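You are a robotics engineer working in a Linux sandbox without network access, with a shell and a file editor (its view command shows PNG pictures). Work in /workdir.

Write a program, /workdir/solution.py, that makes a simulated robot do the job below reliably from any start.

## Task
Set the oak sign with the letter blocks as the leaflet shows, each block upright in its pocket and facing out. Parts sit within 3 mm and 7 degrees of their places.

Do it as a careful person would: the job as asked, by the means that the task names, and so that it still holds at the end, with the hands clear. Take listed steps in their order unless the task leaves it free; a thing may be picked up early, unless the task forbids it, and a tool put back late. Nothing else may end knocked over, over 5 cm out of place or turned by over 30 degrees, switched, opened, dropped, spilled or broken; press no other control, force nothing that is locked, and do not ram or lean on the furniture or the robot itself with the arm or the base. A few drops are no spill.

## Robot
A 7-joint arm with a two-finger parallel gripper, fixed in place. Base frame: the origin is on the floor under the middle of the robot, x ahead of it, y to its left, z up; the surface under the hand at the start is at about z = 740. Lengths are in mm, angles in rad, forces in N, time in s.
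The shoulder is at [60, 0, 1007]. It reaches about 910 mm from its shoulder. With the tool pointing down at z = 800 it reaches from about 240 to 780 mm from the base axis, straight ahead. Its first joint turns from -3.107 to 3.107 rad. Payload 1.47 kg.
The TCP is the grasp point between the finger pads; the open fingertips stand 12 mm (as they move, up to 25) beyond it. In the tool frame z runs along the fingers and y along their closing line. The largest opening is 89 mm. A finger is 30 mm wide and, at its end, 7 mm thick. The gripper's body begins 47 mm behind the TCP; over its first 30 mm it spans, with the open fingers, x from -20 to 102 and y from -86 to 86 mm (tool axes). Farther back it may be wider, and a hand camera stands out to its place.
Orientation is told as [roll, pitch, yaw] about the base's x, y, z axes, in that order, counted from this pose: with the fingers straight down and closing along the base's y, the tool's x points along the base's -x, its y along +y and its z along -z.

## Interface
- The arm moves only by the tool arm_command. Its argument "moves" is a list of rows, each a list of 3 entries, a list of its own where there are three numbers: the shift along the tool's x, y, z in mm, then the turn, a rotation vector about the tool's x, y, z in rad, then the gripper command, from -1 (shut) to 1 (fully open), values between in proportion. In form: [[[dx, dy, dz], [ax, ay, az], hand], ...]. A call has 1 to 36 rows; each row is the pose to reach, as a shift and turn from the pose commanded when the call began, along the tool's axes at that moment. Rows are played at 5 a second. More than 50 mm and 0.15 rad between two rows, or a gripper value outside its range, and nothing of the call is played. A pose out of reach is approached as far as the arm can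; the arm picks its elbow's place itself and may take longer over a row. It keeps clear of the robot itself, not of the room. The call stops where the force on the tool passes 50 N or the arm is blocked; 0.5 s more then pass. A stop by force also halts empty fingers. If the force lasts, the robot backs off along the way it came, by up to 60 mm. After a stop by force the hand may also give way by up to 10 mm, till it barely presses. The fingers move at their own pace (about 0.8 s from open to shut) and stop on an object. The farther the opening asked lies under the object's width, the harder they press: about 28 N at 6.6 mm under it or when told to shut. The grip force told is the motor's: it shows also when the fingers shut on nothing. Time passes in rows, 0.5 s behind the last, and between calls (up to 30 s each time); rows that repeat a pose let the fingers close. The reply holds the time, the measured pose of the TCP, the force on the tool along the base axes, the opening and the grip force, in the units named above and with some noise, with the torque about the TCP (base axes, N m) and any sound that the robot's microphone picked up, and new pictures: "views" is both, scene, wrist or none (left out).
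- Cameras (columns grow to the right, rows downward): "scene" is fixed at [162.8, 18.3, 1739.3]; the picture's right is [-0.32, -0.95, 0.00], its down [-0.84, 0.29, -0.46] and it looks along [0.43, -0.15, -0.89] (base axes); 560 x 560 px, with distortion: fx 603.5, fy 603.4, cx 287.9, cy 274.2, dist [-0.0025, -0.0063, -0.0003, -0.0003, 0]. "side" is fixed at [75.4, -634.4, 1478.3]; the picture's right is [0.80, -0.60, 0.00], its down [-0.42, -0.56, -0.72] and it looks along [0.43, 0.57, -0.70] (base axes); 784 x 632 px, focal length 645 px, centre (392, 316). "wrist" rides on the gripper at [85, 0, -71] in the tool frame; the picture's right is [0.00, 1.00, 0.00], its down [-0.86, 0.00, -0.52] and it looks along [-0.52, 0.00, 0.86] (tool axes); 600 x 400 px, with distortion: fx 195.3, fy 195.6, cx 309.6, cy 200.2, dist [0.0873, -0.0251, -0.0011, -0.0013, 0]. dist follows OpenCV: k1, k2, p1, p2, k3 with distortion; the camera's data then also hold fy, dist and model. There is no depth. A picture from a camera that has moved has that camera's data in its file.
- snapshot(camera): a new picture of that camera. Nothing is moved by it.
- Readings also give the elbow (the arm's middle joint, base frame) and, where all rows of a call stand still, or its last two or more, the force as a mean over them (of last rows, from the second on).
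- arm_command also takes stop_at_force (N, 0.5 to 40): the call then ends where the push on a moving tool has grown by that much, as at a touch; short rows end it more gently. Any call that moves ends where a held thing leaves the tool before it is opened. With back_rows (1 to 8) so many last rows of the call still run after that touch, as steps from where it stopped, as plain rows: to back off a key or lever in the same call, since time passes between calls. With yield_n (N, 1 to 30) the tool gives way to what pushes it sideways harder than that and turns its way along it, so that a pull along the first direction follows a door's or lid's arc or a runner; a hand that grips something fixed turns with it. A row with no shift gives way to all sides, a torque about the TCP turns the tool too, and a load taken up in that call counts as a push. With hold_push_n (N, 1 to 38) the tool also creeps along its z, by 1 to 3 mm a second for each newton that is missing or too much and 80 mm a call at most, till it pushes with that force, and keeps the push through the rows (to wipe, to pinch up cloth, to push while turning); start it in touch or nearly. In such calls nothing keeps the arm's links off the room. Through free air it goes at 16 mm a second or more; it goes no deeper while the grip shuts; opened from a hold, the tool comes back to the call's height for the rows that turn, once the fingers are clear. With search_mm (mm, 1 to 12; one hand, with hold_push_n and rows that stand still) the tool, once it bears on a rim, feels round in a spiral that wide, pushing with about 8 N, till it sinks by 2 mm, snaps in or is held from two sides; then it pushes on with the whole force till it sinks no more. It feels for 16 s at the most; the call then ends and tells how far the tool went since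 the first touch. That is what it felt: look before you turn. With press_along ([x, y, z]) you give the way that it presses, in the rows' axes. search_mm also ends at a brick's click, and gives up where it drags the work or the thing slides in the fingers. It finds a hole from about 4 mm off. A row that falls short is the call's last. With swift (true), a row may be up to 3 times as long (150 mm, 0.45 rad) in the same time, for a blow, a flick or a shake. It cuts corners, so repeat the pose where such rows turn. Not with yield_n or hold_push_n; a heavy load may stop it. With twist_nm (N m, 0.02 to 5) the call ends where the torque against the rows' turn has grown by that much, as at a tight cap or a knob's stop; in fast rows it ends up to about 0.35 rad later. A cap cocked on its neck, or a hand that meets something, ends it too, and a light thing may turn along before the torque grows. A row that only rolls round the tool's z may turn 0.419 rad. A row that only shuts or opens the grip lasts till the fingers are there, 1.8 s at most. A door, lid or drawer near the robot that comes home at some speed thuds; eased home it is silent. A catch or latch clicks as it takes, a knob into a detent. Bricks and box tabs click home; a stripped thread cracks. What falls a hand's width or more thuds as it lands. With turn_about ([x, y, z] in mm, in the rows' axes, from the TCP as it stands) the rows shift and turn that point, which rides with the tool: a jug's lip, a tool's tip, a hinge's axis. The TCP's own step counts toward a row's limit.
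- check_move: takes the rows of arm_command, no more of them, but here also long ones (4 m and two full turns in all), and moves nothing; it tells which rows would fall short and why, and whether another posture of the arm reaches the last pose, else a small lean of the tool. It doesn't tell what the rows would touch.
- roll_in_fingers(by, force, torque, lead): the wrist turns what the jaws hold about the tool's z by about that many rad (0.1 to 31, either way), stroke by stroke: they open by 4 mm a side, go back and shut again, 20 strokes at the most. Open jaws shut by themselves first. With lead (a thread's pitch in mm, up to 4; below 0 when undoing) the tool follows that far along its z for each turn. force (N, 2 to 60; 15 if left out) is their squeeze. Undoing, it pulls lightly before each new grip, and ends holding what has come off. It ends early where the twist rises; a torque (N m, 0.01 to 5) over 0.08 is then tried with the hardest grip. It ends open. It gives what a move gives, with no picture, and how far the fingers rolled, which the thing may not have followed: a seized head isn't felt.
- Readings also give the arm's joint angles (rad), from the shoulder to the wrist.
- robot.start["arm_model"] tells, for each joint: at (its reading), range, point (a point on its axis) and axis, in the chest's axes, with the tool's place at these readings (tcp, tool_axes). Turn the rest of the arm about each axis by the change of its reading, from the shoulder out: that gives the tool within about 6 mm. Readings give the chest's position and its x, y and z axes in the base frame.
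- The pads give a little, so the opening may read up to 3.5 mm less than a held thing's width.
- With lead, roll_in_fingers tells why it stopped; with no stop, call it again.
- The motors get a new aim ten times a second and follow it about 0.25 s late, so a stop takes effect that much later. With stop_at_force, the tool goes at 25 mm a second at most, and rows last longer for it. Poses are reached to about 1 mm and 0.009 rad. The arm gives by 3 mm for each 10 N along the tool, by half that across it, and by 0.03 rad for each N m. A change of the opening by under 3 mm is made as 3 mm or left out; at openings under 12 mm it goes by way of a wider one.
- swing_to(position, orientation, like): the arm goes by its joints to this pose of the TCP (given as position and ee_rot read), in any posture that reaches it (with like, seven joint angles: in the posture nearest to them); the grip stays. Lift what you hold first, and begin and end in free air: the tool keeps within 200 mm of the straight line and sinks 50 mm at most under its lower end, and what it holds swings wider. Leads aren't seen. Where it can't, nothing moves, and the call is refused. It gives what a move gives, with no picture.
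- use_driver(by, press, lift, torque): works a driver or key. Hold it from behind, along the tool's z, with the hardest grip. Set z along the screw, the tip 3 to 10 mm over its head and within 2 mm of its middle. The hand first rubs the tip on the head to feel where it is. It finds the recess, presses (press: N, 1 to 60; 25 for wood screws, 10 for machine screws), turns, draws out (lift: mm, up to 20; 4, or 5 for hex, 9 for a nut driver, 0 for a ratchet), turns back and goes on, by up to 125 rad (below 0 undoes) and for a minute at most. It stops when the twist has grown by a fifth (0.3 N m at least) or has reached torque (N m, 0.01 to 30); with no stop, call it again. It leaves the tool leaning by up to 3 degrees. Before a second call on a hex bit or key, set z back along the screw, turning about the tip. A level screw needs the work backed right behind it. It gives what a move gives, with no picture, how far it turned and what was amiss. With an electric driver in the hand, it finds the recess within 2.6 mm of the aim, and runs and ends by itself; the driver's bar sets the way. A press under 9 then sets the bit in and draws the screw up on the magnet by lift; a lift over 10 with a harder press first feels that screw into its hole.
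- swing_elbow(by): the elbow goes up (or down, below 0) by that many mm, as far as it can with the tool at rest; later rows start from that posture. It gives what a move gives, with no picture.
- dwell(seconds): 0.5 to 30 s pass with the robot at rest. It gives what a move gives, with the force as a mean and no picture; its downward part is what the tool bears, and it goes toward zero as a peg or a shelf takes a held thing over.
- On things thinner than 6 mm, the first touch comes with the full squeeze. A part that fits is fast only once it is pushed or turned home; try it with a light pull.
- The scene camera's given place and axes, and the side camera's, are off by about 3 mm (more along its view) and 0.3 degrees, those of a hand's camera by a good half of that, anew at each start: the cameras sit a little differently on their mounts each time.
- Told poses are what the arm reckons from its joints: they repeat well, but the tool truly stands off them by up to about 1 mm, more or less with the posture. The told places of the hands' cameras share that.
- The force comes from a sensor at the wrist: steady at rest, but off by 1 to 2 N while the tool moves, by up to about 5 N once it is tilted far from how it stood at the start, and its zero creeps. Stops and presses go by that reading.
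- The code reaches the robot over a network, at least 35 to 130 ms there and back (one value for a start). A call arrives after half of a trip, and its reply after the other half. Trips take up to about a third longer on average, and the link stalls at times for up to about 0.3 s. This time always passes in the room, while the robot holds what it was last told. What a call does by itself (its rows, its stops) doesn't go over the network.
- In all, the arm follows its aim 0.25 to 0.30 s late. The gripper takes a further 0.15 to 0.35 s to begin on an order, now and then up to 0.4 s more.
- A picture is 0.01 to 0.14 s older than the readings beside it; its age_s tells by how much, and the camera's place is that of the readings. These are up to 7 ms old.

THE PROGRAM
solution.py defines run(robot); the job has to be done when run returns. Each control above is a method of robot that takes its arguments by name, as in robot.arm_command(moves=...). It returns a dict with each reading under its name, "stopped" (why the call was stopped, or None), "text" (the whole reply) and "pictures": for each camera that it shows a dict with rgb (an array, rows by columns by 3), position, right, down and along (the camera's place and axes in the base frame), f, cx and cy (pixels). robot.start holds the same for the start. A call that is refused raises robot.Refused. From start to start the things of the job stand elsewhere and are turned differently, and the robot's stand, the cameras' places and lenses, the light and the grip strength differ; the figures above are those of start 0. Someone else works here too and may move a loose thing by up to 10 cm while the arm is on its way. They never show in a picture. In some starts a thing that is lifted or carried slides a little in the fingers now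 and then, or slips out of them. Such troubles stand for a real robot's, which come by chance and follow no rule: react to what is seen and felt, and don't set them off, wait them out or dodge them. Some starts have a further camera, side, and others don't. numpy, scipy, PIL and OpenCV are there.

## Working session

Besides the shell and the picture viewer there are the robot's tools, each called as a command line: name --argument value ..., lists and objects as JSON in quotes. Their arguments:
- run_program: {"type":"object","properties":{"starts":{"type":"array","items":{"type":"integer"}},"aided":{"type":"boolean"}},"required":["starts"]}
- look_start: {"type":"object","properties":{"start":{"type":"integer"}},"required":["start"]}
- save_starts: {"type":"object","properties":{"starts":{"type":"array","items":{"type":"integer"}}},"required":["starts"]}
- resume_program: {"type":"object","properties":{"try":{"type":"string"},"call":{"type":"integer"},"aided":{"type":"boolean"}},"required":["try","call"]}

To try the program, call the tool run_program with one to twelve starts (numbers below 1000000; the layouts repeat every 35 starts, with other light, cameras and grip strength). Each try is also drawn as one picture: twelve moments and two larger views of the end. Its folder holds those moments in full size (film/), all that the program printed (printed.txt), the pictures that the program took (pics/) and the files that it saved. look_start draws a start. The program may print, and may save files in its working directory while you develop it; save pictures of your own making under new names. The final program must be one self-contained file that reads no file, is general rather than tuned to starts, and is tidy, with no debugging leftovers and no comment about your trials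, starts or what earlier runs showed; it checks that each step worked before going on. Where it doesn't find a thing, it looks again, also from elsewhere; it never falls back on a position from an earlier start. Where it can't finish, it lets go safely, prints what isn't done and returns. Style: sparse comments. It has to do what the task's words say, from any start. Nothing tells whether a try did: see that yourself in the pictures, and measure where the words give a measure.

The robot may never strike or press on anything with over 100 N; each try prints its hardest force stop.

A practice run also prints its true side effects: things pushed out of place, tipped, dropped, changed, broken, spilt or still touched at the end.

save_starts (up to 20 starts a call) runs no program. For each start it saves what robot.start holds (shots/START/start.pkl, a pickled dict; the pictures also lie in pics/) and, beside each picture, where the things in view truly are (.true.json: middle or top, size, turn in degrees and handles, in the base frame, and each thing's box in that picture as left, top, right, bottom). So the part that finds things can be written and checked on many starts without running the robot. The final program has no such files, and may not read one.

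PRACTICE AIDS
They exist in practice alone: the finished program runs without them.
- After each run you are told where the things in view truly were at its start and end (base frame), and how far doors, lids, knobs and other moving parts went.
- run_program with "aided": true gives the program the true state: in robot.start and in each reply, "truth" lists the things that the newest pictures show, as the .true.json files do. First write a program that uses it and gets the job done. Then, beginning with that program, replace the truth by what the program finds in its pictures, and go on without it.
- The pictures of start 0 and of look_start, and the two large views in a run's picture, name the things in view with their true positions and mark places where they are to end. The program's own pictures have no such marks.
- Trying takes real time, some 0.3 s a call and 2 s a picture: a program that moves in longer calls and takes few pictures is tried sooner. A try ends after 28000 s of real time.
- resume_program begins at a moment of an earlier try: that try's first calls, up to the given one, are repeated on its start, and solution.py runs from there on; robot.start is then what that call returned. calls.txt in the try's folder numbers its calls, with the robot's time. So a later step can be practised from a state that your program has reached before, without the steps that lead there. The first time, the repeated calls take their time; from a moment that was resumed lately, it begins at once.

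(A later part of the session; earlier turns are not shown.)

```bash
cd /workdir && ls && wc -l src/*.py && cat src/a_geom.py src/b_model.py src/c_kin.py
```

```text
chk.py
ed.py
explib.py
k.py
leaf.pkl
leaf.py
lg.py
mk.sh
pics
runs
shots
solution.py
src
start0
t1.py
t10.py
t2.py
t3.py
t4.py
t5.py
t6.py
t7.py
t8.py
t9.py
tl.py
v
  142 src/a_geom.py
   54 src/b_model.py
   77 src/c_kin.py
  212 src/d_see.py
  212 src/e_find.py
   62 src/f_arm.py
  281 src/g_plan.py
  347 src/h_job.py
  110 src/z_dev.py
 1497 total
"""Sets letter blocks into the pockets of a two-tier oak sign, as a leaflet shows them.

Poses are 4x4 matrices in mm. A box is a pair of a pose and half sizes. Sign, leaflet and
blocks have x along the reading direction, z up, and their front towards -y.
"""
import itertools
from collections import namedtuple

import cv2
import numpy as np
from scipy import ndimage
from scipy.spatial import cKDTree
from scipy.spatial.transform import Rotation

X, Y, Z = np.eye(3)
TOOL_DOWN = np.diag([-1.0, 1.0, -1.0])
CORNERS = np.array(list(itertools.product((-1.0, 1.0), repeat=3)))


# ---------------------------------------------------------------- geometry

def shift(x=0.0, y=0.0, z=0.0):
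    pose = np.eye(4)
    pose[:3, 3] = x, y, z
    return pose


def turn(vector):
    pose = np.eye(4)
    pose[:3, :3] = cv2.Rodrigues(np.asarray(vector, float))[0]
    return pose


def frame(origin, x, z):
    """The pose with this z axis whose x axis is nearest to x."""
    z = unit(z)
    y = unit(np.cross(z, x))
    pose = shift(*origin)
    pose[:3, :3] = np.column_stack([np.cross(y, z), y, z])
    return pose


def unit(v):
    return v / np.maximum(np.linalg.norm(v, axis=-1, keepdims=True), 1e-9)


def heading(pose):
    return np.arctan2(pose[1, 0], pose[0, 0])


def inv(pose):
    return np.linalg.inv(pose)


def apply(pose, points):
    return np.asarray(points) @ pose[:3, :3].T + pose[:3, 3]


def nudge(step):
    return shift(*step[:3]) @ turn(step[3:])


def step_between(a, b):
    """Shift and rotation vector from pose a to pose b, in a's axes."""
    d = inv(a) @ b
    return np.r_[d[:3, 3], Rotation.from_matrix(d[:3, :3]).as_rotvec()]


def apart(a, b):
    step = step_between(a, b)
    return np.linalg.norm(step[:3]), np.linalg.norm(step[3:])


def line(a, b, mm, rad=0.11):
    distance, angle = apart(a, b)
    n = int(max(distance / mm, angle / rad)) + 1
    step = step_between(a, b)
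    return [a @ nudge(step * (i + 1) / n) for i in range(n)]


def span(x, y, z):
    bounds = np.array([x, y, z], float)
    return shift(*bounds.mean(1)), np.abs(bounds[:, 1] - bounds[:, 0]) / 2


def placed(pose, boxes):
    return [(pose @ at, half) for at, half in boxes]


def grown(boxes, by):
    return [(at, half + by) for at, half in boxes]


def box_distance(points, boxes):
    nearest = np.full(np.shape(points)[:-1], np.inf)
    for at, half in boxes:
        out = np.abs(apply(inv(at), points)) - half
        nearest = np.minimum(nearest, np.linalg.norm(np.maximum(out, 0), axis=-1) + np.minimum(out.max(-1), 0))
    return nearest


def ray_depth(eye, points, boxes):
    """Where the ray from the eye through each point first meets a box: 1 at the point, inf if nowhere."""
    if not boxes:
        return np.full(len(points), np.inf)
    at, half = map(np.array, zip(*boxes))
    start = (eye - at[:, None, :3, 3]) @ at[:, :3, :3]
    ray = (points - eye) @ at[:, :3, :3] + 1e-9
    a, b = (-half[:, None] - start) / ray, (half[:, None] - start) / ray
    enter, leave = np.minimum(a, b).max(-1), np.maximum(a, b).min(-1)
    return np.where((enter < leave) & (leave > 0), enter, np.inf).min(0)


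def ray_hits(eye, points, boxes, beyond=False):
    """Whether a box lies between the eye and each point (or anywhere on that ray)."""
    return ray_depth(eye, points, boxes) < (np.inf if beyond else 1)


def clearance(poses, parts, boxes, limit=30.0):
    """For each pose, the least gap between the parts that ride on it and the boxes."""
    poses = np.asarray(poses)
    gaps = np.full(len(poses), limit)
    if not len(poses) or not boxes:
        return gaps
    box_at, box_half = map(np.array, zip(*boxes))
    to_box = inv(box_at)
    for at, half in parts:
        part = poses @ at
        centre = np.einsum('bij,nj->nbi', to_box[:, :3], part[:, :, 3])
        n, b = np.nonzero((np.abs(centre) - box_half).max(-1) < limit + np.linalg.norm(half))
        if not len(n):
            continue
        own = (to_box[b, :3, :3] @ part[n, :3, :3]).transpose(0, 2, 1)
        other = np.broadcast_to(np.eye(3), own.shape)
        axes = np.concatenate([own, other, np.cross(own[:, :, None], other[:, None]).reshape(-1, 9, 3)], 1)
        axes = unit(axes + 1e-7)
        gap = (np.abs(axes @ centre[n, b][..., None]) - np.abs(axes) @ box_half[b][..., None])[..., 0]
        gap -= np.abs(axes @ own.transpose(0, 2, 1)) @ half
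        np.minimum.at(gaps, n, gap.max(1))
    return gaps


# ---------------------------------------------------------------- shapes

TABLE_Z = 740.0
BLOCK = np.array([17.0, 9.0, 23.0])
ROUNDING = 0.3
GLYPH_RISE = 5.0
ROWS = (5, 6)  # front row, back row

POCKET_HALF = (17.6, 9.7)
POCKET_DEPTH = 11.0
POCKETS = [shift(39.0 * (i - (n - 1) / 2), y, z)
           for n, y, z in zip(ROWS, (-35.0, 35.0), (31.0, 75.0)) for i in range(n)]
OAK = [span((-130, 130), y, (6, top)) for y, top in (((-52, 52), 20), ((-52, -18), 31), ((18, 52), 75))]
PLATE = [span((-135, 135), (-57.5, 57.5), (0, 6))]

SHEET = shift(0, -96, 6) @ turn(-X * np.pi / 6)
BARS = [(SHEET @ shift(z=v), (189.0, 11.5)) for v in (40.5, 148.5)]
TILES = [(SHEET @ shift(58.8 * (i - (n - 1) / 2), 0, v), (26.0, 40.0))
         for n, v in zip(ROWS, (90.0, 199.0)) for i in range(n)]
LEAFLET = placed(SHEET, [span((-212, 212), (-2, 60), (-8, 302)), span((-212, 212), (0, 120), (-8, 230))]) \
    + [span((-212, 212), (0, 100), (0, 110))]
WALL = [span((-1500, 1500), (0, 400), (0, 900))]

FULL_OPENING = 89.0
CAMERA_IN_TOOL = frame([85, 0, -71], Y, np.array([-0.518, 0, 0.856]))
HAND_BACK = [span((-39, 39), (-53, 53), (-190, -90)), span((-62, -30), (-18, 18), (-117, -75)),
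             span((70, 112), (-17, 17), (-100, -58)), span((30, 90), (-8, 8), (-130, -85))]


def fingertip(opening):
    """How far the fingertips stand beyond the TCP."""
    return np.sqrt(55 ** 2 - (opening / 2 - 9) ** 2) - 30


def hand_front(opening):
    """The fingers and the palm, which the wrist camera sees."""
    y, tip = opening / 2, fingertip(opening)
    finger = [span((-15, 15), (y, y + 7), (tip - 44, tip)),
              span((-15, 15), (y + 6, y + 14), (tip - 44, tip - 10)),
              span((-15, 15), (y + 2, y + 20), (tip - 72, tip - 39)),
              span((-12, 12), (y + 2, y + 32), (tip - 72, tip - 52)),
              span((-7, 7), (45, 56 + 0.345 * opening), (-88, -37 - 0.2 * max(opening - 26, 0)))]
    return finger + placed(turn(Z * np.pi), finger) + [span((-24, 24), (-52, 52), (-90, -46))]


def hand(opening):
    return hand_front(opening) + HAND_BACK


def seat(index):
    """Where a block sits in the sign."""
    return POCKETS[index] @ shift(z=BLOCK[2] - POCKET_DEPTH)


# ---------------------------------------------------------------- kinematics

class Chain:
    """The arm's kinematics, for many postures at once. Solutions keep the elbow up."""

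    SOLVED = [0, 1, 3, 4, 5]
    LEAST_ELBOW_BEND = 0.66
    MOST_ELBOW_BEND = 2.85

    def __init__(self, start):
        model = start['arm_model']
        axes = np.array(start['chest axes'], float)
        chest = frame(start['chest position'], axes[0], axes[2])
        self.at = np.array(model['at'])
        self.points = apply(chest, model['point'])
        self.axes = unit(np.array(model['axis']) @ chest[:3, :3].T)
        self.tool = tool_pose(start)
        self.shoulder = self.points[0]
        self.low, self.high = (np.array(model['range']) + [0.2, -0.2]).T
        self.low[3], self.high[3] = self.LEAST_ELBOW_BEND, self.MOST_ELBOW_BEND
        forearm = frame(self.points[5], self.axes[5], self.axes[4])
        wrist = frame(self.points[5], self.tool[:3, 3] - self.points[5], self.axes[6])
        self.links = {4: placed(forearm, [span((-100, 100), (-42, 42), (-170, 42)), span((-55, 55), (-50, 50), (-380, -170))]),
                      5: placed(wrist, [span((-42, 116), (-44, 44), (-42, 42)), span((20, 116), (-40, 40), (0, 70))])}

    def forward(self, joints):
        """The tool's poses, and how each link has moved since the start."""
        moved = [np.eye(4)]
        for point, axis, angle in zip(self.points, self.axes, (np.atleast_2d(joints) - self.at).T):
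            k = np.cross(np.eye(3), axis)
            step = np.tile(np.eye(4), (len(angle), 1, 1))
            step[:, :3, :3] += np.sin(angle)[:, None, None] * k + (1 - np.cos(angle))[:, None, None] * (k @ k)
            step[:, :3, 3] = point - step[:, :3, :3] @ point
            moved.append(moved[-1] @ step)
        return moved[-1] @ self.tool, np.stack(moved[1:], 1)

    def solve(self, poses):
        """Joint angles for the poses, and whether each pose is reached."""
        poses = np.asarray(poses).reshape(-1, 4, 4)
        goal, along = poses[:, :3, 3], poses[:, :3, 2]
        wrist = goal - 250 * along - self.shoulder
        joints = np.tile([0, 0.2, 0, 1.7, 0, 1.2, 0], (len(poses), 1))
        joints[:, 0] = np.arctan2(wrist[:, 1], wrist[:, 0])
        reached = np.zeros(len(poses), bool)
        todo = np.arange(len(poses))
        for _ in range(30):
            tool, moved = self.forward(joints[todo])
            axes = np.einsum('nkij,kj->nki', moved[..., :3, :3], self.axes)
            points = np.einsum('nkij,kj->nki', moved[..., :3, :3], self.points) + moved[..., :3, 3]
            tip, z = tool[:, None, :3, 3], tool[:, None, :3, 2]
            error = np.c_[goal[todo] - tip[:, 0], 300 * (along[todo] - z[:, 0])]
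            done = np.linalg.norm(error, axis=1) < 0.3
            reached[todo[done]] = True
            jac = np.concatenate([np.cross(axes, tip - points), 300 * np.cross(axes, z)], 2)[:, self.SOLVED]
            step = np.linalg.solve(jac @ jac.transpose(0, 2, 1) + 100 * np.eye(5), jac @ error[..., None])[..., 0]
            step /= np.maximum(1, np.abs(step).max(1, keepdims=True, initial=0) / 0.4)
            joints[np.ix_(todo, self.SOLVED)] += step
            joints = np.clip(joints, self.low, self.high)
            todo = todo[~done]
            if not len(todo):
                break
        rest = self.forward(joints)[0][:, :3, :3].transpose(0, 2, 1) @ poses[:, :3, :3]
        joints[:, 6] = np.arctan2(rest[:, 1, 0], rest[:, 0, 0])
        return joints, reached & (np.abs(joints[:, 4]) < 2.0)

    def clearance(self, joints, boxes):
        """For each posture, the least gap between the boxes and the forearm or wrist."""
        moved = self.forward(joints)[1]
        return np.min([clearance(moved[:, joint], parts, boxes) for joint, parts in self.links.items()], 0)


def tool_pose(reading):
    pose = shift(*reading['position'])
    pose[:3, :3] = Rotation.from_euler('xyz', reading['ee_rot']).as_matrix() @ TOOL_DOWN
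    return pose
```

```bash
cd /workdir && cat src/d_see.py src/e_find.py
```

```text
# ---------------------------------------------------------------- pictures

GAMMA = 2.2


class View:
    """A wrist picture, with the boxes of the hand that stand in it."""

    def __init__(self, picture, hand_boxes, mount):
        self.told = frame(picture['position'], np.array(picture['right']), np.array(picture['along']))
        self.pose = self.told @ mount
        self.hand = hand_boxes
        self.focal = np.array([picture['f'], picture.get('fy', picture['f'])])
        self.centre = np.array([picture['cx'], picture['cy']]) - 0.5
        self.distortion = picture.get('dist', np.zeros(5))
        linear = cv2.GaussianBlur(np.asarray(picture['rgb'], np.float32) ** GAMMA, (0, 0), 0.6)
        bright = linear.min(2) >= np.percentile(linear.min(2), 75)
        linear /= np.maximum(np.median(linear[bright], 0), 1)
        self.light = linear.mean(2)
        self.blueness = linear[..., 2] - linear[..., 0]
        self.rgb = linear ** (1 / GAMMA)
        self.grey = self.rgb.mean(2)
        self.oak = self.rgb[..., 0] - self.rgb[..., 2] > 0.3 * self.grey + 0.02
        ground = cv2.morphologyEx(np.where(self.oak, 0.8, self.grey), cv2.MORPH_CLOSE, np.ones((91, 91), np.uint8))
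        dark = ((self.grey < 0.55 * ground) & ~self.oak).astype(np.uint8)
        self.dark = cv2.morphologyEx(dark, cv2.MORPH_CLOSE, cv2.getStructuringElement(cv2.MORPH_ELLIPSE, (7, 7)))

    @property
    def eye(self):
        return self.pose[:3, 3]

    def project(self, points, pose=None):
        pose = self.pose if pose is None else pose
        q = (np.asarray(points) - pose[:3, 3]) @ pose[:3, :3]
        depth = np.maximum(q[..., 2], 1e-3)
        x, y = q[..., 0] / depth, q[..., 1] / depth
        k1, k2, p1, p2, k3 = self.distortion
        r2 = np.minimum(x * x + y * y, 3.5)
        gain = 1 + r2 * (k1 + r2 * (k2 + r2 * k3))
        x, y = np.clip(x, -3, 3), np.clip(y, -3, 3)
        u = x * gain + 2 * p1 * x * y + p2 * (r2 + 2 * x * x)
        v = y * gain + 2 * p2 * x * y + p1 * (r2 + 2 * y * y)
        return np.stack([u, v], -1) * self.focal + self.centre

    def sees(self, points, boxes=(), margin=2.0):
        pixels = self.project(points)
        seen = ((pixels > 4) & (pixels < np.array(self.grey.shape[::-1]) - 5)).all(-1)
        seen[seen] = ~ray_hits(self.eye, points[seen], grown(self.hand, margin) + list(boxes))
        return seen

    def covered(self, boxes):
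        """The pixels on which the boxes fall."""
        mask = np.zeros(self.grey.shape, np.uint8)
        for at, half in boxes:
            counts = np.ceil(half / 25).astype(int)
            for cell in np.ndindex(*counts):
                corners = apply(at, (2 * np.array(cell) + 1 + CORNERS) * half / counts - half)
                if ((corners - self.eye) @ self.pose[:3, 2] > 1).all():
                    cv2.fillConvexPoly(mask, cv2.convexHull(np.rint(self.project(corners)).astype(np.int32)), 1)
        return mask > 0

    def at(self, image, points):
        return sample(image, self.project(points))

    def sharpness(self, plane):
        """Pixels per mm on the x-z plane of a pose, in the worst direction; 0 from behind."""
        if (self.eye - plane[:3, 3]) @ plane[:3, 1] > 0:
            return 0.0
        pixels = self.project(apply(plane, [0 * X, X, Z]))
        return np.linalg.svd(pixels[1:] - pixels[0], compute_uv=False)[1]


def sample(image, pixels):
    return ndimage.map_coordinates(image.astype(np.float32), np.moveaxis(pixels[..., ::-1], -1, 0), order=1)


def raster(plane, half, step):
    """Points on the x-z plane of a pose, laid out like a picture of it."""
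    x, z = np.meshgrid(np.arange(-half[0], half[0] + 1e-3, step), np.arange(half[1], -half[1] - 1e-3, -step))
    return apply(plane, np.stack([x, 0 * x, z], -1))


# ---------------------------------------------------------------- fitting shapes to edges
# An edge sample is three rows: its point, the way the edge runs, and the way the picture's value rises.

def edge(pose, middle, axis, half, rising, spacing):
    n = max(2, int(2 * half / spacing))
    points = middle + np.outer(np.linspace(2 - half, half - 2, n), axis)
    rotation = pose[:3, :3]
    return np.stack(np.broadcast_arrays(apply(pose, points), rotation @ axis, rotation @ rising), 1)


def silhouette(box, eye, spacing):
    at, half = box
    local, axes = apply(inv(at), eye), np.eye(3)
    found = [np.zeros((0, 3, 3))]
    for (i, j, k), a, b in itertools.product(((0, 1, 2), (1, 2, 0), (2, 0, 1)), (-1, 1), (-1, 1)):
        if (a * local[i] > half[i]) != (b * local[j] > half[j]):
            out = a * axes[i] + b * axes[j]
            found.append(edge(at, out * half, axes[k], half[k], out, spacing))
    return np.concatenate(found)


def border(pose, half, axes, spacing):
    return np.concatenate([edge(pose, side * half[i] * axes[i], axes[1 - i], half[1 - i], side * axes[i], spacing)
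                           for i in (0, 1) for side in (-1, 1)])


def block_edges(solid, dark):
    """A block's outline, save where it is hidden or has something dark behind it."""
    def edges(view, pose):
        e = silhouette((pose, BLOCK - ROUNDING), view.eye, 3.0)
        dark_behind = ray_depth(view.eye, e[:, 0], grown(dark, 3) + grown(view.hand, 1.5)) < ray_depth(view.eye, e[:, 0], solid)
        return [(e[view.sees(e[:, 0], solid) & ~dark_behind], view.light, 0.09, True)]
    return edges


def sign_edges(beside, riding):
    """The pockets' rims and the oak's outline, save where boxes beside the sign or riding on it hide them."""
    def edges(view, pose):
        others = grown(beside + placed(pose, riding), 2.5)
        oak = grown(placed(pose, OAK), -0.5)
        rims = np.concatenate([border(pose @ pocket, POCKET_HALF, (X, Y), 4.0) for pocket in POCKETS])
        outer = np.concatenate([silhouette(box, view.eye, 6.0) for box in placed(pose, OAK)])
        free = view.sees(outer[:, 0], others) & ~ray_hits(view.eye, outer[:, 0], oak, True)
        return [(rims[view.sees(rims[:, 0], others + oak)], view.light, 0.006, False),
                (outer[free], view.blueness, 0.008, False)]
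    return edges


def leaflet_edges(view, pose):
    e = np.concatenate([border(pose @ at, half, (X, Z), 12.0) for at, half in TILES])
    return [(e[view.sees(e[:, 0])], view.light, 0.03, False)]


def find_edges(view, samples, image, least_slope, from_black, reach):
    """The steepest rise within reach pixels across each sample: its pixel, normal and whether there is one.

    A rise from black is picked by its ratio, which passes over shadows, and white print is left out.
    """
    points, runs, rises = samples.transpose(1, 0, 2)
    pixels = view.project(points)
    normals = unit((view.project(points + 0.1 * runs) - pixels)[:, ::-1] * [1, -1])
    normals *= np.sign(((view.project(points + 0.1 * rises) - pixels) * normals).sum(1))[:, None]
    steps = np.arange(-reach - 2, reach + 2.1, 0.5)
    profile = sample(image, pixels[:, None] + steps[:, None] * normals[:, None])
    if from_black:
        profile = np.minimum.accumulate(profile[:, ::-1], 1)[:, ::-1]
    slope, rating = (2 * ndimage.gaussian_filter1d(values, 1.4, axis=1, order=1, mode='nearest')
                     for values in (profile, np.log(profile + 0.05) if from_black else profile))
    rows, best = np.arange(len(points)), rating[:, 3:-4].argmax(1) + 3
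    found = (rating[rows, best] > least_slope) & (rating[rows, best] >= np.maximum(rating[rows, best - 1], rating[rows, best + 1]))
    peak = best + slope[rows[:, None], best[:, None] + np.arange(3)].argmax(1)
    before, top, after = (slope[rows, peak + k] for k in (-1, 0, 1))
    offset = steps[peak] + 0.25 * np.clip((after - before) / np.maximum(2 * top - before - after, 1e-6), -1.5, 1.5)
    return pixels + offset[:, None] * normals, normals, found


ON_TABLE = (15, 15, 0.7, 0, 0, 0.5)
ANY_WAY = (15, 15, 15, 0.5, 0.5, 0.5)
MOUNT_PLAY = (2, 2, 2, 0.004, 0.004, 0.004)


class Fit:
    """Moves a shape, and if asked the camera on its mount, until its edges lie on those in the views.

    play holds the expected errors along and about the given axes (else the base's).
    support is the share of the visible edge samples that the pictures bear out.
    """

    def __init__(self, views, pose, edges, play, reaches, axes=None, mount=None, tolerance=1.0):
        pivot = shift(*pose[:3, 3])
        if axes is not None:
            pivot[:3, :3] = axes[:3, :3]
        rest = inv(pivot) @ pose
        scale = np.r_[play, MOUNT_PLAY if mount is not None else ()]

        def state(x):
            x = x * scale
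            return pivot @ nudge(x[:6]) @ rest, None if mount is None else mount @ nudge(x[6:])

        def misses(x):
            at, camera = state(x)
            return np.concatenate([np.zeros(0)] + [
                ((view.project(apply(at, points), None if camera is None else view.told @ camera) - pixels) * normals).sum(1)
                for view, points, pixels, normals in matches])

        x = np.zeros(len(scale))
        self.pose, self.mount = state(x)
        for reach in reaches:
            matches, self.samples = [], 0
            for view in views:
                for samples, *search in edges(view, self.pose):
                    if len(samples):
                        pixels, normals, ok = find_edges(view, samples, *search, reach)
                        matches.append((view, apply(inv(self.pose), samples[ok, 0]), pixels[ok], normals[ok]))
                        self.samples += len(samples)
            miss = misses(x)
            jac = np.column_stack([(misses(x + 1e-3 * e) - miss) * 1e3 for e in np.eye(len(x))])
            step = np.zeros(len(x))
            for _ in range(8):
                weighted = jac.T / (1 + ((miss + jac @ step) / (0.25 * reach)) ** 2)
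                step = -np.linalg.solve(weighted @ jac + np.eye(len(x)), weighted @ miss + x)
            x = x + step
            self.pose, self.mount = state(x)
            if mount is not None:
                for view in views:
                    view.pose = view.told @ self.mount
        self.misses = misses(x)
        self.support = (np.abs(self.misses) < tolerance).sum() / max(self.samples, 1)


# ---------------------------------------------------------------- finding things

CELL = 5.0
GROUND = np.stack(np.meshgrid(np.arange(-100, 1100, CELL), np.arange(-1000, 1000, CELL), 0.0, indexing='ij'), -1)[:, :, 0]
RESTING = [np.eye(4), turn(Y * np.pi / 2), turn(X * np.pi / 2)]  # on its foot, on a side, flat
FLIPS = [np.eye(4), turn(Y * np.pi), turn(Z * np.pi), turn(X * np.pi)]


def half_height(pose):
    return np.abs(pose[2, :3]) @ BLOCK


def oak_map(views, z):
    """At one height: near 1 where all views see oak, -1 where one sees something else."""
    points = GROUND + z * Z
    yes, no = np.zeros((2,) + points.shape[:2], np.float32)
    for view in views:
        seen, oak = view.at(~view.covered(view.hand), points) > 0.9, view.at(view.oak, points) > 0.3
        yes += seen & oak
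        no += seen & ~oak & (view.at(view.dark, points) < 0.1)
    return np.clip((yes - 2 * no) / (yes + no + 0.5), -1, 1)


def match_footprint(layers, z):
    """The upright pose at which rectangles (x, y, half x, half y, weight) best agree with their maps."""
    r = np.arange(-42, 43) * CELL
    offsets = np.stack(np.meshgrid(r, r, 0.0, indexing='ij'), -1)[:, :, 0]
    best, best_pose = -np.inf, None
    for yaw in np.radians(np.arange(0, 360, 4)):
        local = apply(turn(-Z * yaw), offsets)
        score = 0
        for image, rectangles in layers:
            kernel = sum(weight * (np.abs(local[..., 0] - x) < hx) * (np.abs(local[..., 1] - y) < hy)
                         for x, y, hx, hy, weight in rectangles)
            score = score + cv2.filter2D(image, -1, kernel.astype(np.float32), borderType=cv2.BORDER_CONSTANT)
        cell = np.unravel_index(score.argmax(), score.shape)
        if score[cell] > best:
            best, best_pose = score[cell], shift(*GROUND[cell] + z * Z) @ turn(Z * yaw)
    return best_pose


def best_pose(fits, least_support):
    good = [fit for fit in fits if fit.support > least_support and fit.samples > 100]
    return max(good, key=lambda fit: fit.support).pose if good else None


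def find_sign(views, table, riding):
    rough = match_footprint([(oak_map(views, table + 18) + 1, [(0, 0, 130, 52, 2), (0, 0, 150, 72, -1)]),
                             (oak_map(views, table + 70) + 1, [(0, 35, 130, 17, 2), (0, 35, 150, 37, -1)])], table)
    fits = [Fit(views, rough @ flip, sign_edges([], riding), (15, 15, 2, 0, 0, 0.2), (8, 5, 3, 2, 2), tolerance=1.3)
            for flip in FLIPS[::2]]
    return best_pose(fits, 0.6)


def find_leaflet(views, sign):
    """Tries each oak-coloured stripe of the right length as a bar of the leaflet."""
    fits = []
    for view, (bar, half) in itertools.product(views, BARS):
        oak = view.oak & ~view.covered(grown(placed(sign, OAK), 8))
        labels, count = ndimage.label(view.at(oak, GROUND + (sign[2, 3] + bar[2, 3]) * Z) > 0.5, np.ones((3, 3)))
        for label in range(1, count + 1):
            points = GROUND[labels == label]
            along = np.linalg.svd(points - points.mean(0), full_matrices=False)[2][0]
            along *= np.sign(np.cross(along, points.mean(0))[2])
            extent = (points - points.mean(0)) @ along
            if abs(np.ptp(extent) - 2 * half[0]) < 35:
                middle = points.mean(0) + along * (extent.max() + extent.min()) / 2 + sign[2, 3] * Z
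                fits.append(Fit(views, frame(middle, along, Z) @ shift(y=-bar[1, 3]), leaflet_edges,
                                (15, 15, 3, 0, 0, 0.2), (8, 5, 3, 2), tolerance=1.5))
    return best_pose(fits, 0.55)


def find_table(views, sign, leaflet):
    """The ground cells of the table top, which has the colour seen round the sign."""
    points = GROUND + sign[2, 3] * Z
    colours = np.full((len(views),) + points.shape, np.nan, np.float32)
    for colour, view in zip(colours, views):
        seen = view.at(~view.covered(grown(view.hand + placed(leaflet, LEAFLET), 4)), points) > 0.9
        colour[seen] = np.stack([view.at(view.rgb[..., i], points[seen]) for i in range(3)], -1)
        colour[view.at(ndimage.binary_dilation(view.oak | (view.dark > 0), iterations=3), points) > 0] = np.nan
    grey = colours.mean(-1)
    tint = colours / np.maximum(grey[..., None], 0.01)
    beside_sign = box_distance(points, placed(sign, PLATE)) < 70
    usual = np.nanmedian(tint[:, beside_sign].reshape(-1, 3), 0)
    like = (np.abs(tint - usual).max(-1) < 0.03) & (grey > 0.5)
    bare = like.sum(0) > 0.7 * np.isfinite(grey).sum(0)
    labels = ndimage.label(ndimage.binary_fill_holes(ndimage.binary_opening(bare, iterations=2)))[0]
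    cells = np.isin(labels, labels[beside_sign & (labels > 0)]) | beside_sign
    return cv2.fillConvexPoly(np.zeros(cells.shape, np.uint8), cv2.convexHull(cv2.findNonZero(cells.astype(np.uint8))), 1) > 0


def find_wall(table_cells, leaflet):
    """A pose on the table's edge behind the leaflet, with y pointing off the table."""
    points = np.r_[GROUND[table_cells], apply(leaflet, [[-210, 95, 0], [210, 95, 0]])]
    poses = [leaflet @ turn(Z * angle) for angle in np.linspace(-0.6, 0.6, 121)]
    depths = [apply(inv(pose), points)[:, 1].max() for pose in poses]
    return poses[np.argmin(depths)] @ shift(y=min(depths + [200]) - CELL)


def dark_space(views, cells, table, solid, dark):
    """Points that are dark in every view of them, and that no known thing accounts for."""
    points = (GROUND[cells][:, None] + np.outer(table + np.arange(6, 140, CELL), Z)).reshape(-1, 3)
    votes = np.zeros(len(points))
    for view in views:
        hidden = view.covered(grown(view.hand, 2))
        light = ~ndimage.binary_dilation(view.dark) & ~hidden
        new = (view.dark > 0) & ~hidden & ~view.covered(grown(dark, 3))
        value = view.at(new.astype(np.float32) - light, points)
        ruled_out = value < -0.5
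        doubt = ruled_out & (view.at(view.covered(solid), points) > 0)
        ruled_out[doubt] = ~ray_hits(view.eye, points[doubt], solid)
        points, votes = points[~ruled_out], (votes + (value > 0.5))[~ruled_out]
    points = points[votes >= 2]
    points = points[box_distance(points, solid + dark) > 2]
    votes = sum(view.sees(points, solid) & (view.at(view.dark, points) > 0.5) for view in views)
    return points[votes >= 2]


def darkness(views, pose, solid):
    """The dark share of the views just inside a block's outline, and just outside it."""
    inside, outside = [[0.0]], [[0.0]]
    for view in views:
        for shares, margin in ((inside, -2.5), (outside, 4.0)):
            points = silhouette((pose, BLOCK + margin), view.eye, 6.0)[:, 0]
            shares.append(view.at(view.dark, points[view.sees(points, solid)]))
    return np.concatenate(inside).mean(), np.concatenate(outside).mean()


def fit_block(views, centre, table, solid, dark):
    """The best pose of a block near a point, resting on the table if that fits."""
    near = [box for box in solid if box_distance(centre, [box]) < 200]
    edges = block_edges(near, [box for box in dark if box_distance(centre, [box]) < 200])
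    views = sorted((v for v in views if v.sees(centre + 8 * CORNERS, near).any()),
                   key=lambda v: np.linalg.norm(v.eye - centre))[:5]

    def best_of(guesses, play, count):
        guesses = sorted(guesses, key=lambda pose: -np.subtract(*darkness(views, pose, near)))
        fits = [Fit(views, pose, edges, play, (7, 4, 3, 2, 2), tolerance=1.3) for pose in guesses[:count]]
        rated = [(fit.support * darkness(views, fit.pose, near)[0] * min(fit.samples / 80, 1), fit.pose) for fit in fits
                 if clearance([fit.pose], [(np.eye(4), BLOCK)], [span((-2e3, 2e3), (-2e3, 2e3), (0, table))])[0] > -4]
        return max(rated, key=lambda pair: pair[0], default=(0.0, None))

    def resting(rest):
        return [shift(*centre[:2], table + half_height(rest)) @ turn(Z * yaw) @ rest for yaw in np.arange(6) * np.pi / 6]

    best = best_of(resting(RESTING[0]), ON_TABLE, 2)
    if best[0] < 0.8:
        best = max([best] + [best_of(resting(rest), ON_TABLE, 4) for rest in RESTING], key=lambda pair: pair[0])
    if best[0] < 0.75 and box_distance(centre, near + dark) < 35:
        turns = Rotation.random(60, random_state=0).as_rotvec()
        askew = best_of([shift(*centre) @ turn(vector) for vector in turns], ANY_WAY, 12)
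        if askew[0] > max(best[0] + 0.1, 0.6) and clearance([askew[1]], [(np.eye(4), BLOCK)], near + dark)[0] < 5:
            best = askew
    return best


def find_blocks(views, cells, table, solid, dark):
    """Ratings and poses, best first, of the blocks that stand over some ground cells besides the known things."""
    points, found = dark_space(views, cells, table, solid, dark), []
    for _ in range(30):
        if len(points) < 25:
            break
        tree = cKDTree(points)
        crowd = tree.query_ball_point(points, 22, return_length=True)
        if crowd.max() < 25:
            break
        centre = points[tree.query_ball_point(points[crowd.argmax()], 27)].mean(0)
        others = [(pose, BLOCK) for _, pose in found]
        rating, pose = fit_block(views, centre, table, solid + others, dark + others)
        if rating > 0.5 and clearance([pose], [(np.eye(4), BLOCK)], dark + others)[0] > -3:
            found.append((rating, pose))
            points = points[box_distance(points, [(pose, BLOCK)]) > 4]
            known = grown(others + [(pose, BLOCK)], 3)
            points = points[sum(view.sees(points, solid) & ~ray_hits(view.eye, points, known, True) for view in views) >= 1]
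            points = points[np.linalg.norm(points - centre, axis=1) > 8]
        else:
            points = points[np.linalg.norm(points - centre, axis=1) > 27]
    return sorted(found, key=lambda pair: -pair[0])


# ---------------------------------------------------------------- reading glyphs

def read_tiles(view, leaflet):
    """The glyph of each leaflet tile, at several sizes that it may have on a block."""
    glyphs = []
    for at, half in TILES:
        sizes = []
        for scale in (1.65, 1.8, 1.95, 2.1):
            local = raster(np.eye(4), (16 * scale, 32 * scale), 0.5 * scale)
            ink = view.at(view.grey, apply(leaflet @ at, local))
            inside = (np.abs(local[..., 0]) < half[0] - 4) & (np.abs(local[..., 2]) < half[1] - 5)
            sizes.append(cv2.GaussianBlur(np.maximum(ink - np.percentile(ink[inside], 25), 0) * inside, (0, 0), 1.5))
        glyphs.append(sizes)
    return glyphs


def face_of(pose):
    return pose @ shift(y=-BLOCK[1])


def read_face(view, pose, glyphs):
    """How well a block's front matches each glyph, upright and upside down; None if it is blank."""
    patch = cv2.GaussianBlur(view.at(view.grey, raster(face_of(pose), (13.5, 19.5), 0.5)), (0, 0), 1.2)
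    inner = patch[4:-4, 4:-4]
    ground = np.percentile(inner, 30)
    if inner.max() < 1.5 * ground + 0.04:
        return None
    top = int(2 * (32 - 19.5 + GLYPH_RISE))
    return np.array([[max(cv2.matchTemplate(size[top - 6:top + 85], seen, cv2.TM_CCOEFF_NORMED).max() for size in sizes)
                      for sizes in glyphs] for seen in (patch, patch[::-1, ::-1].copy())])
```

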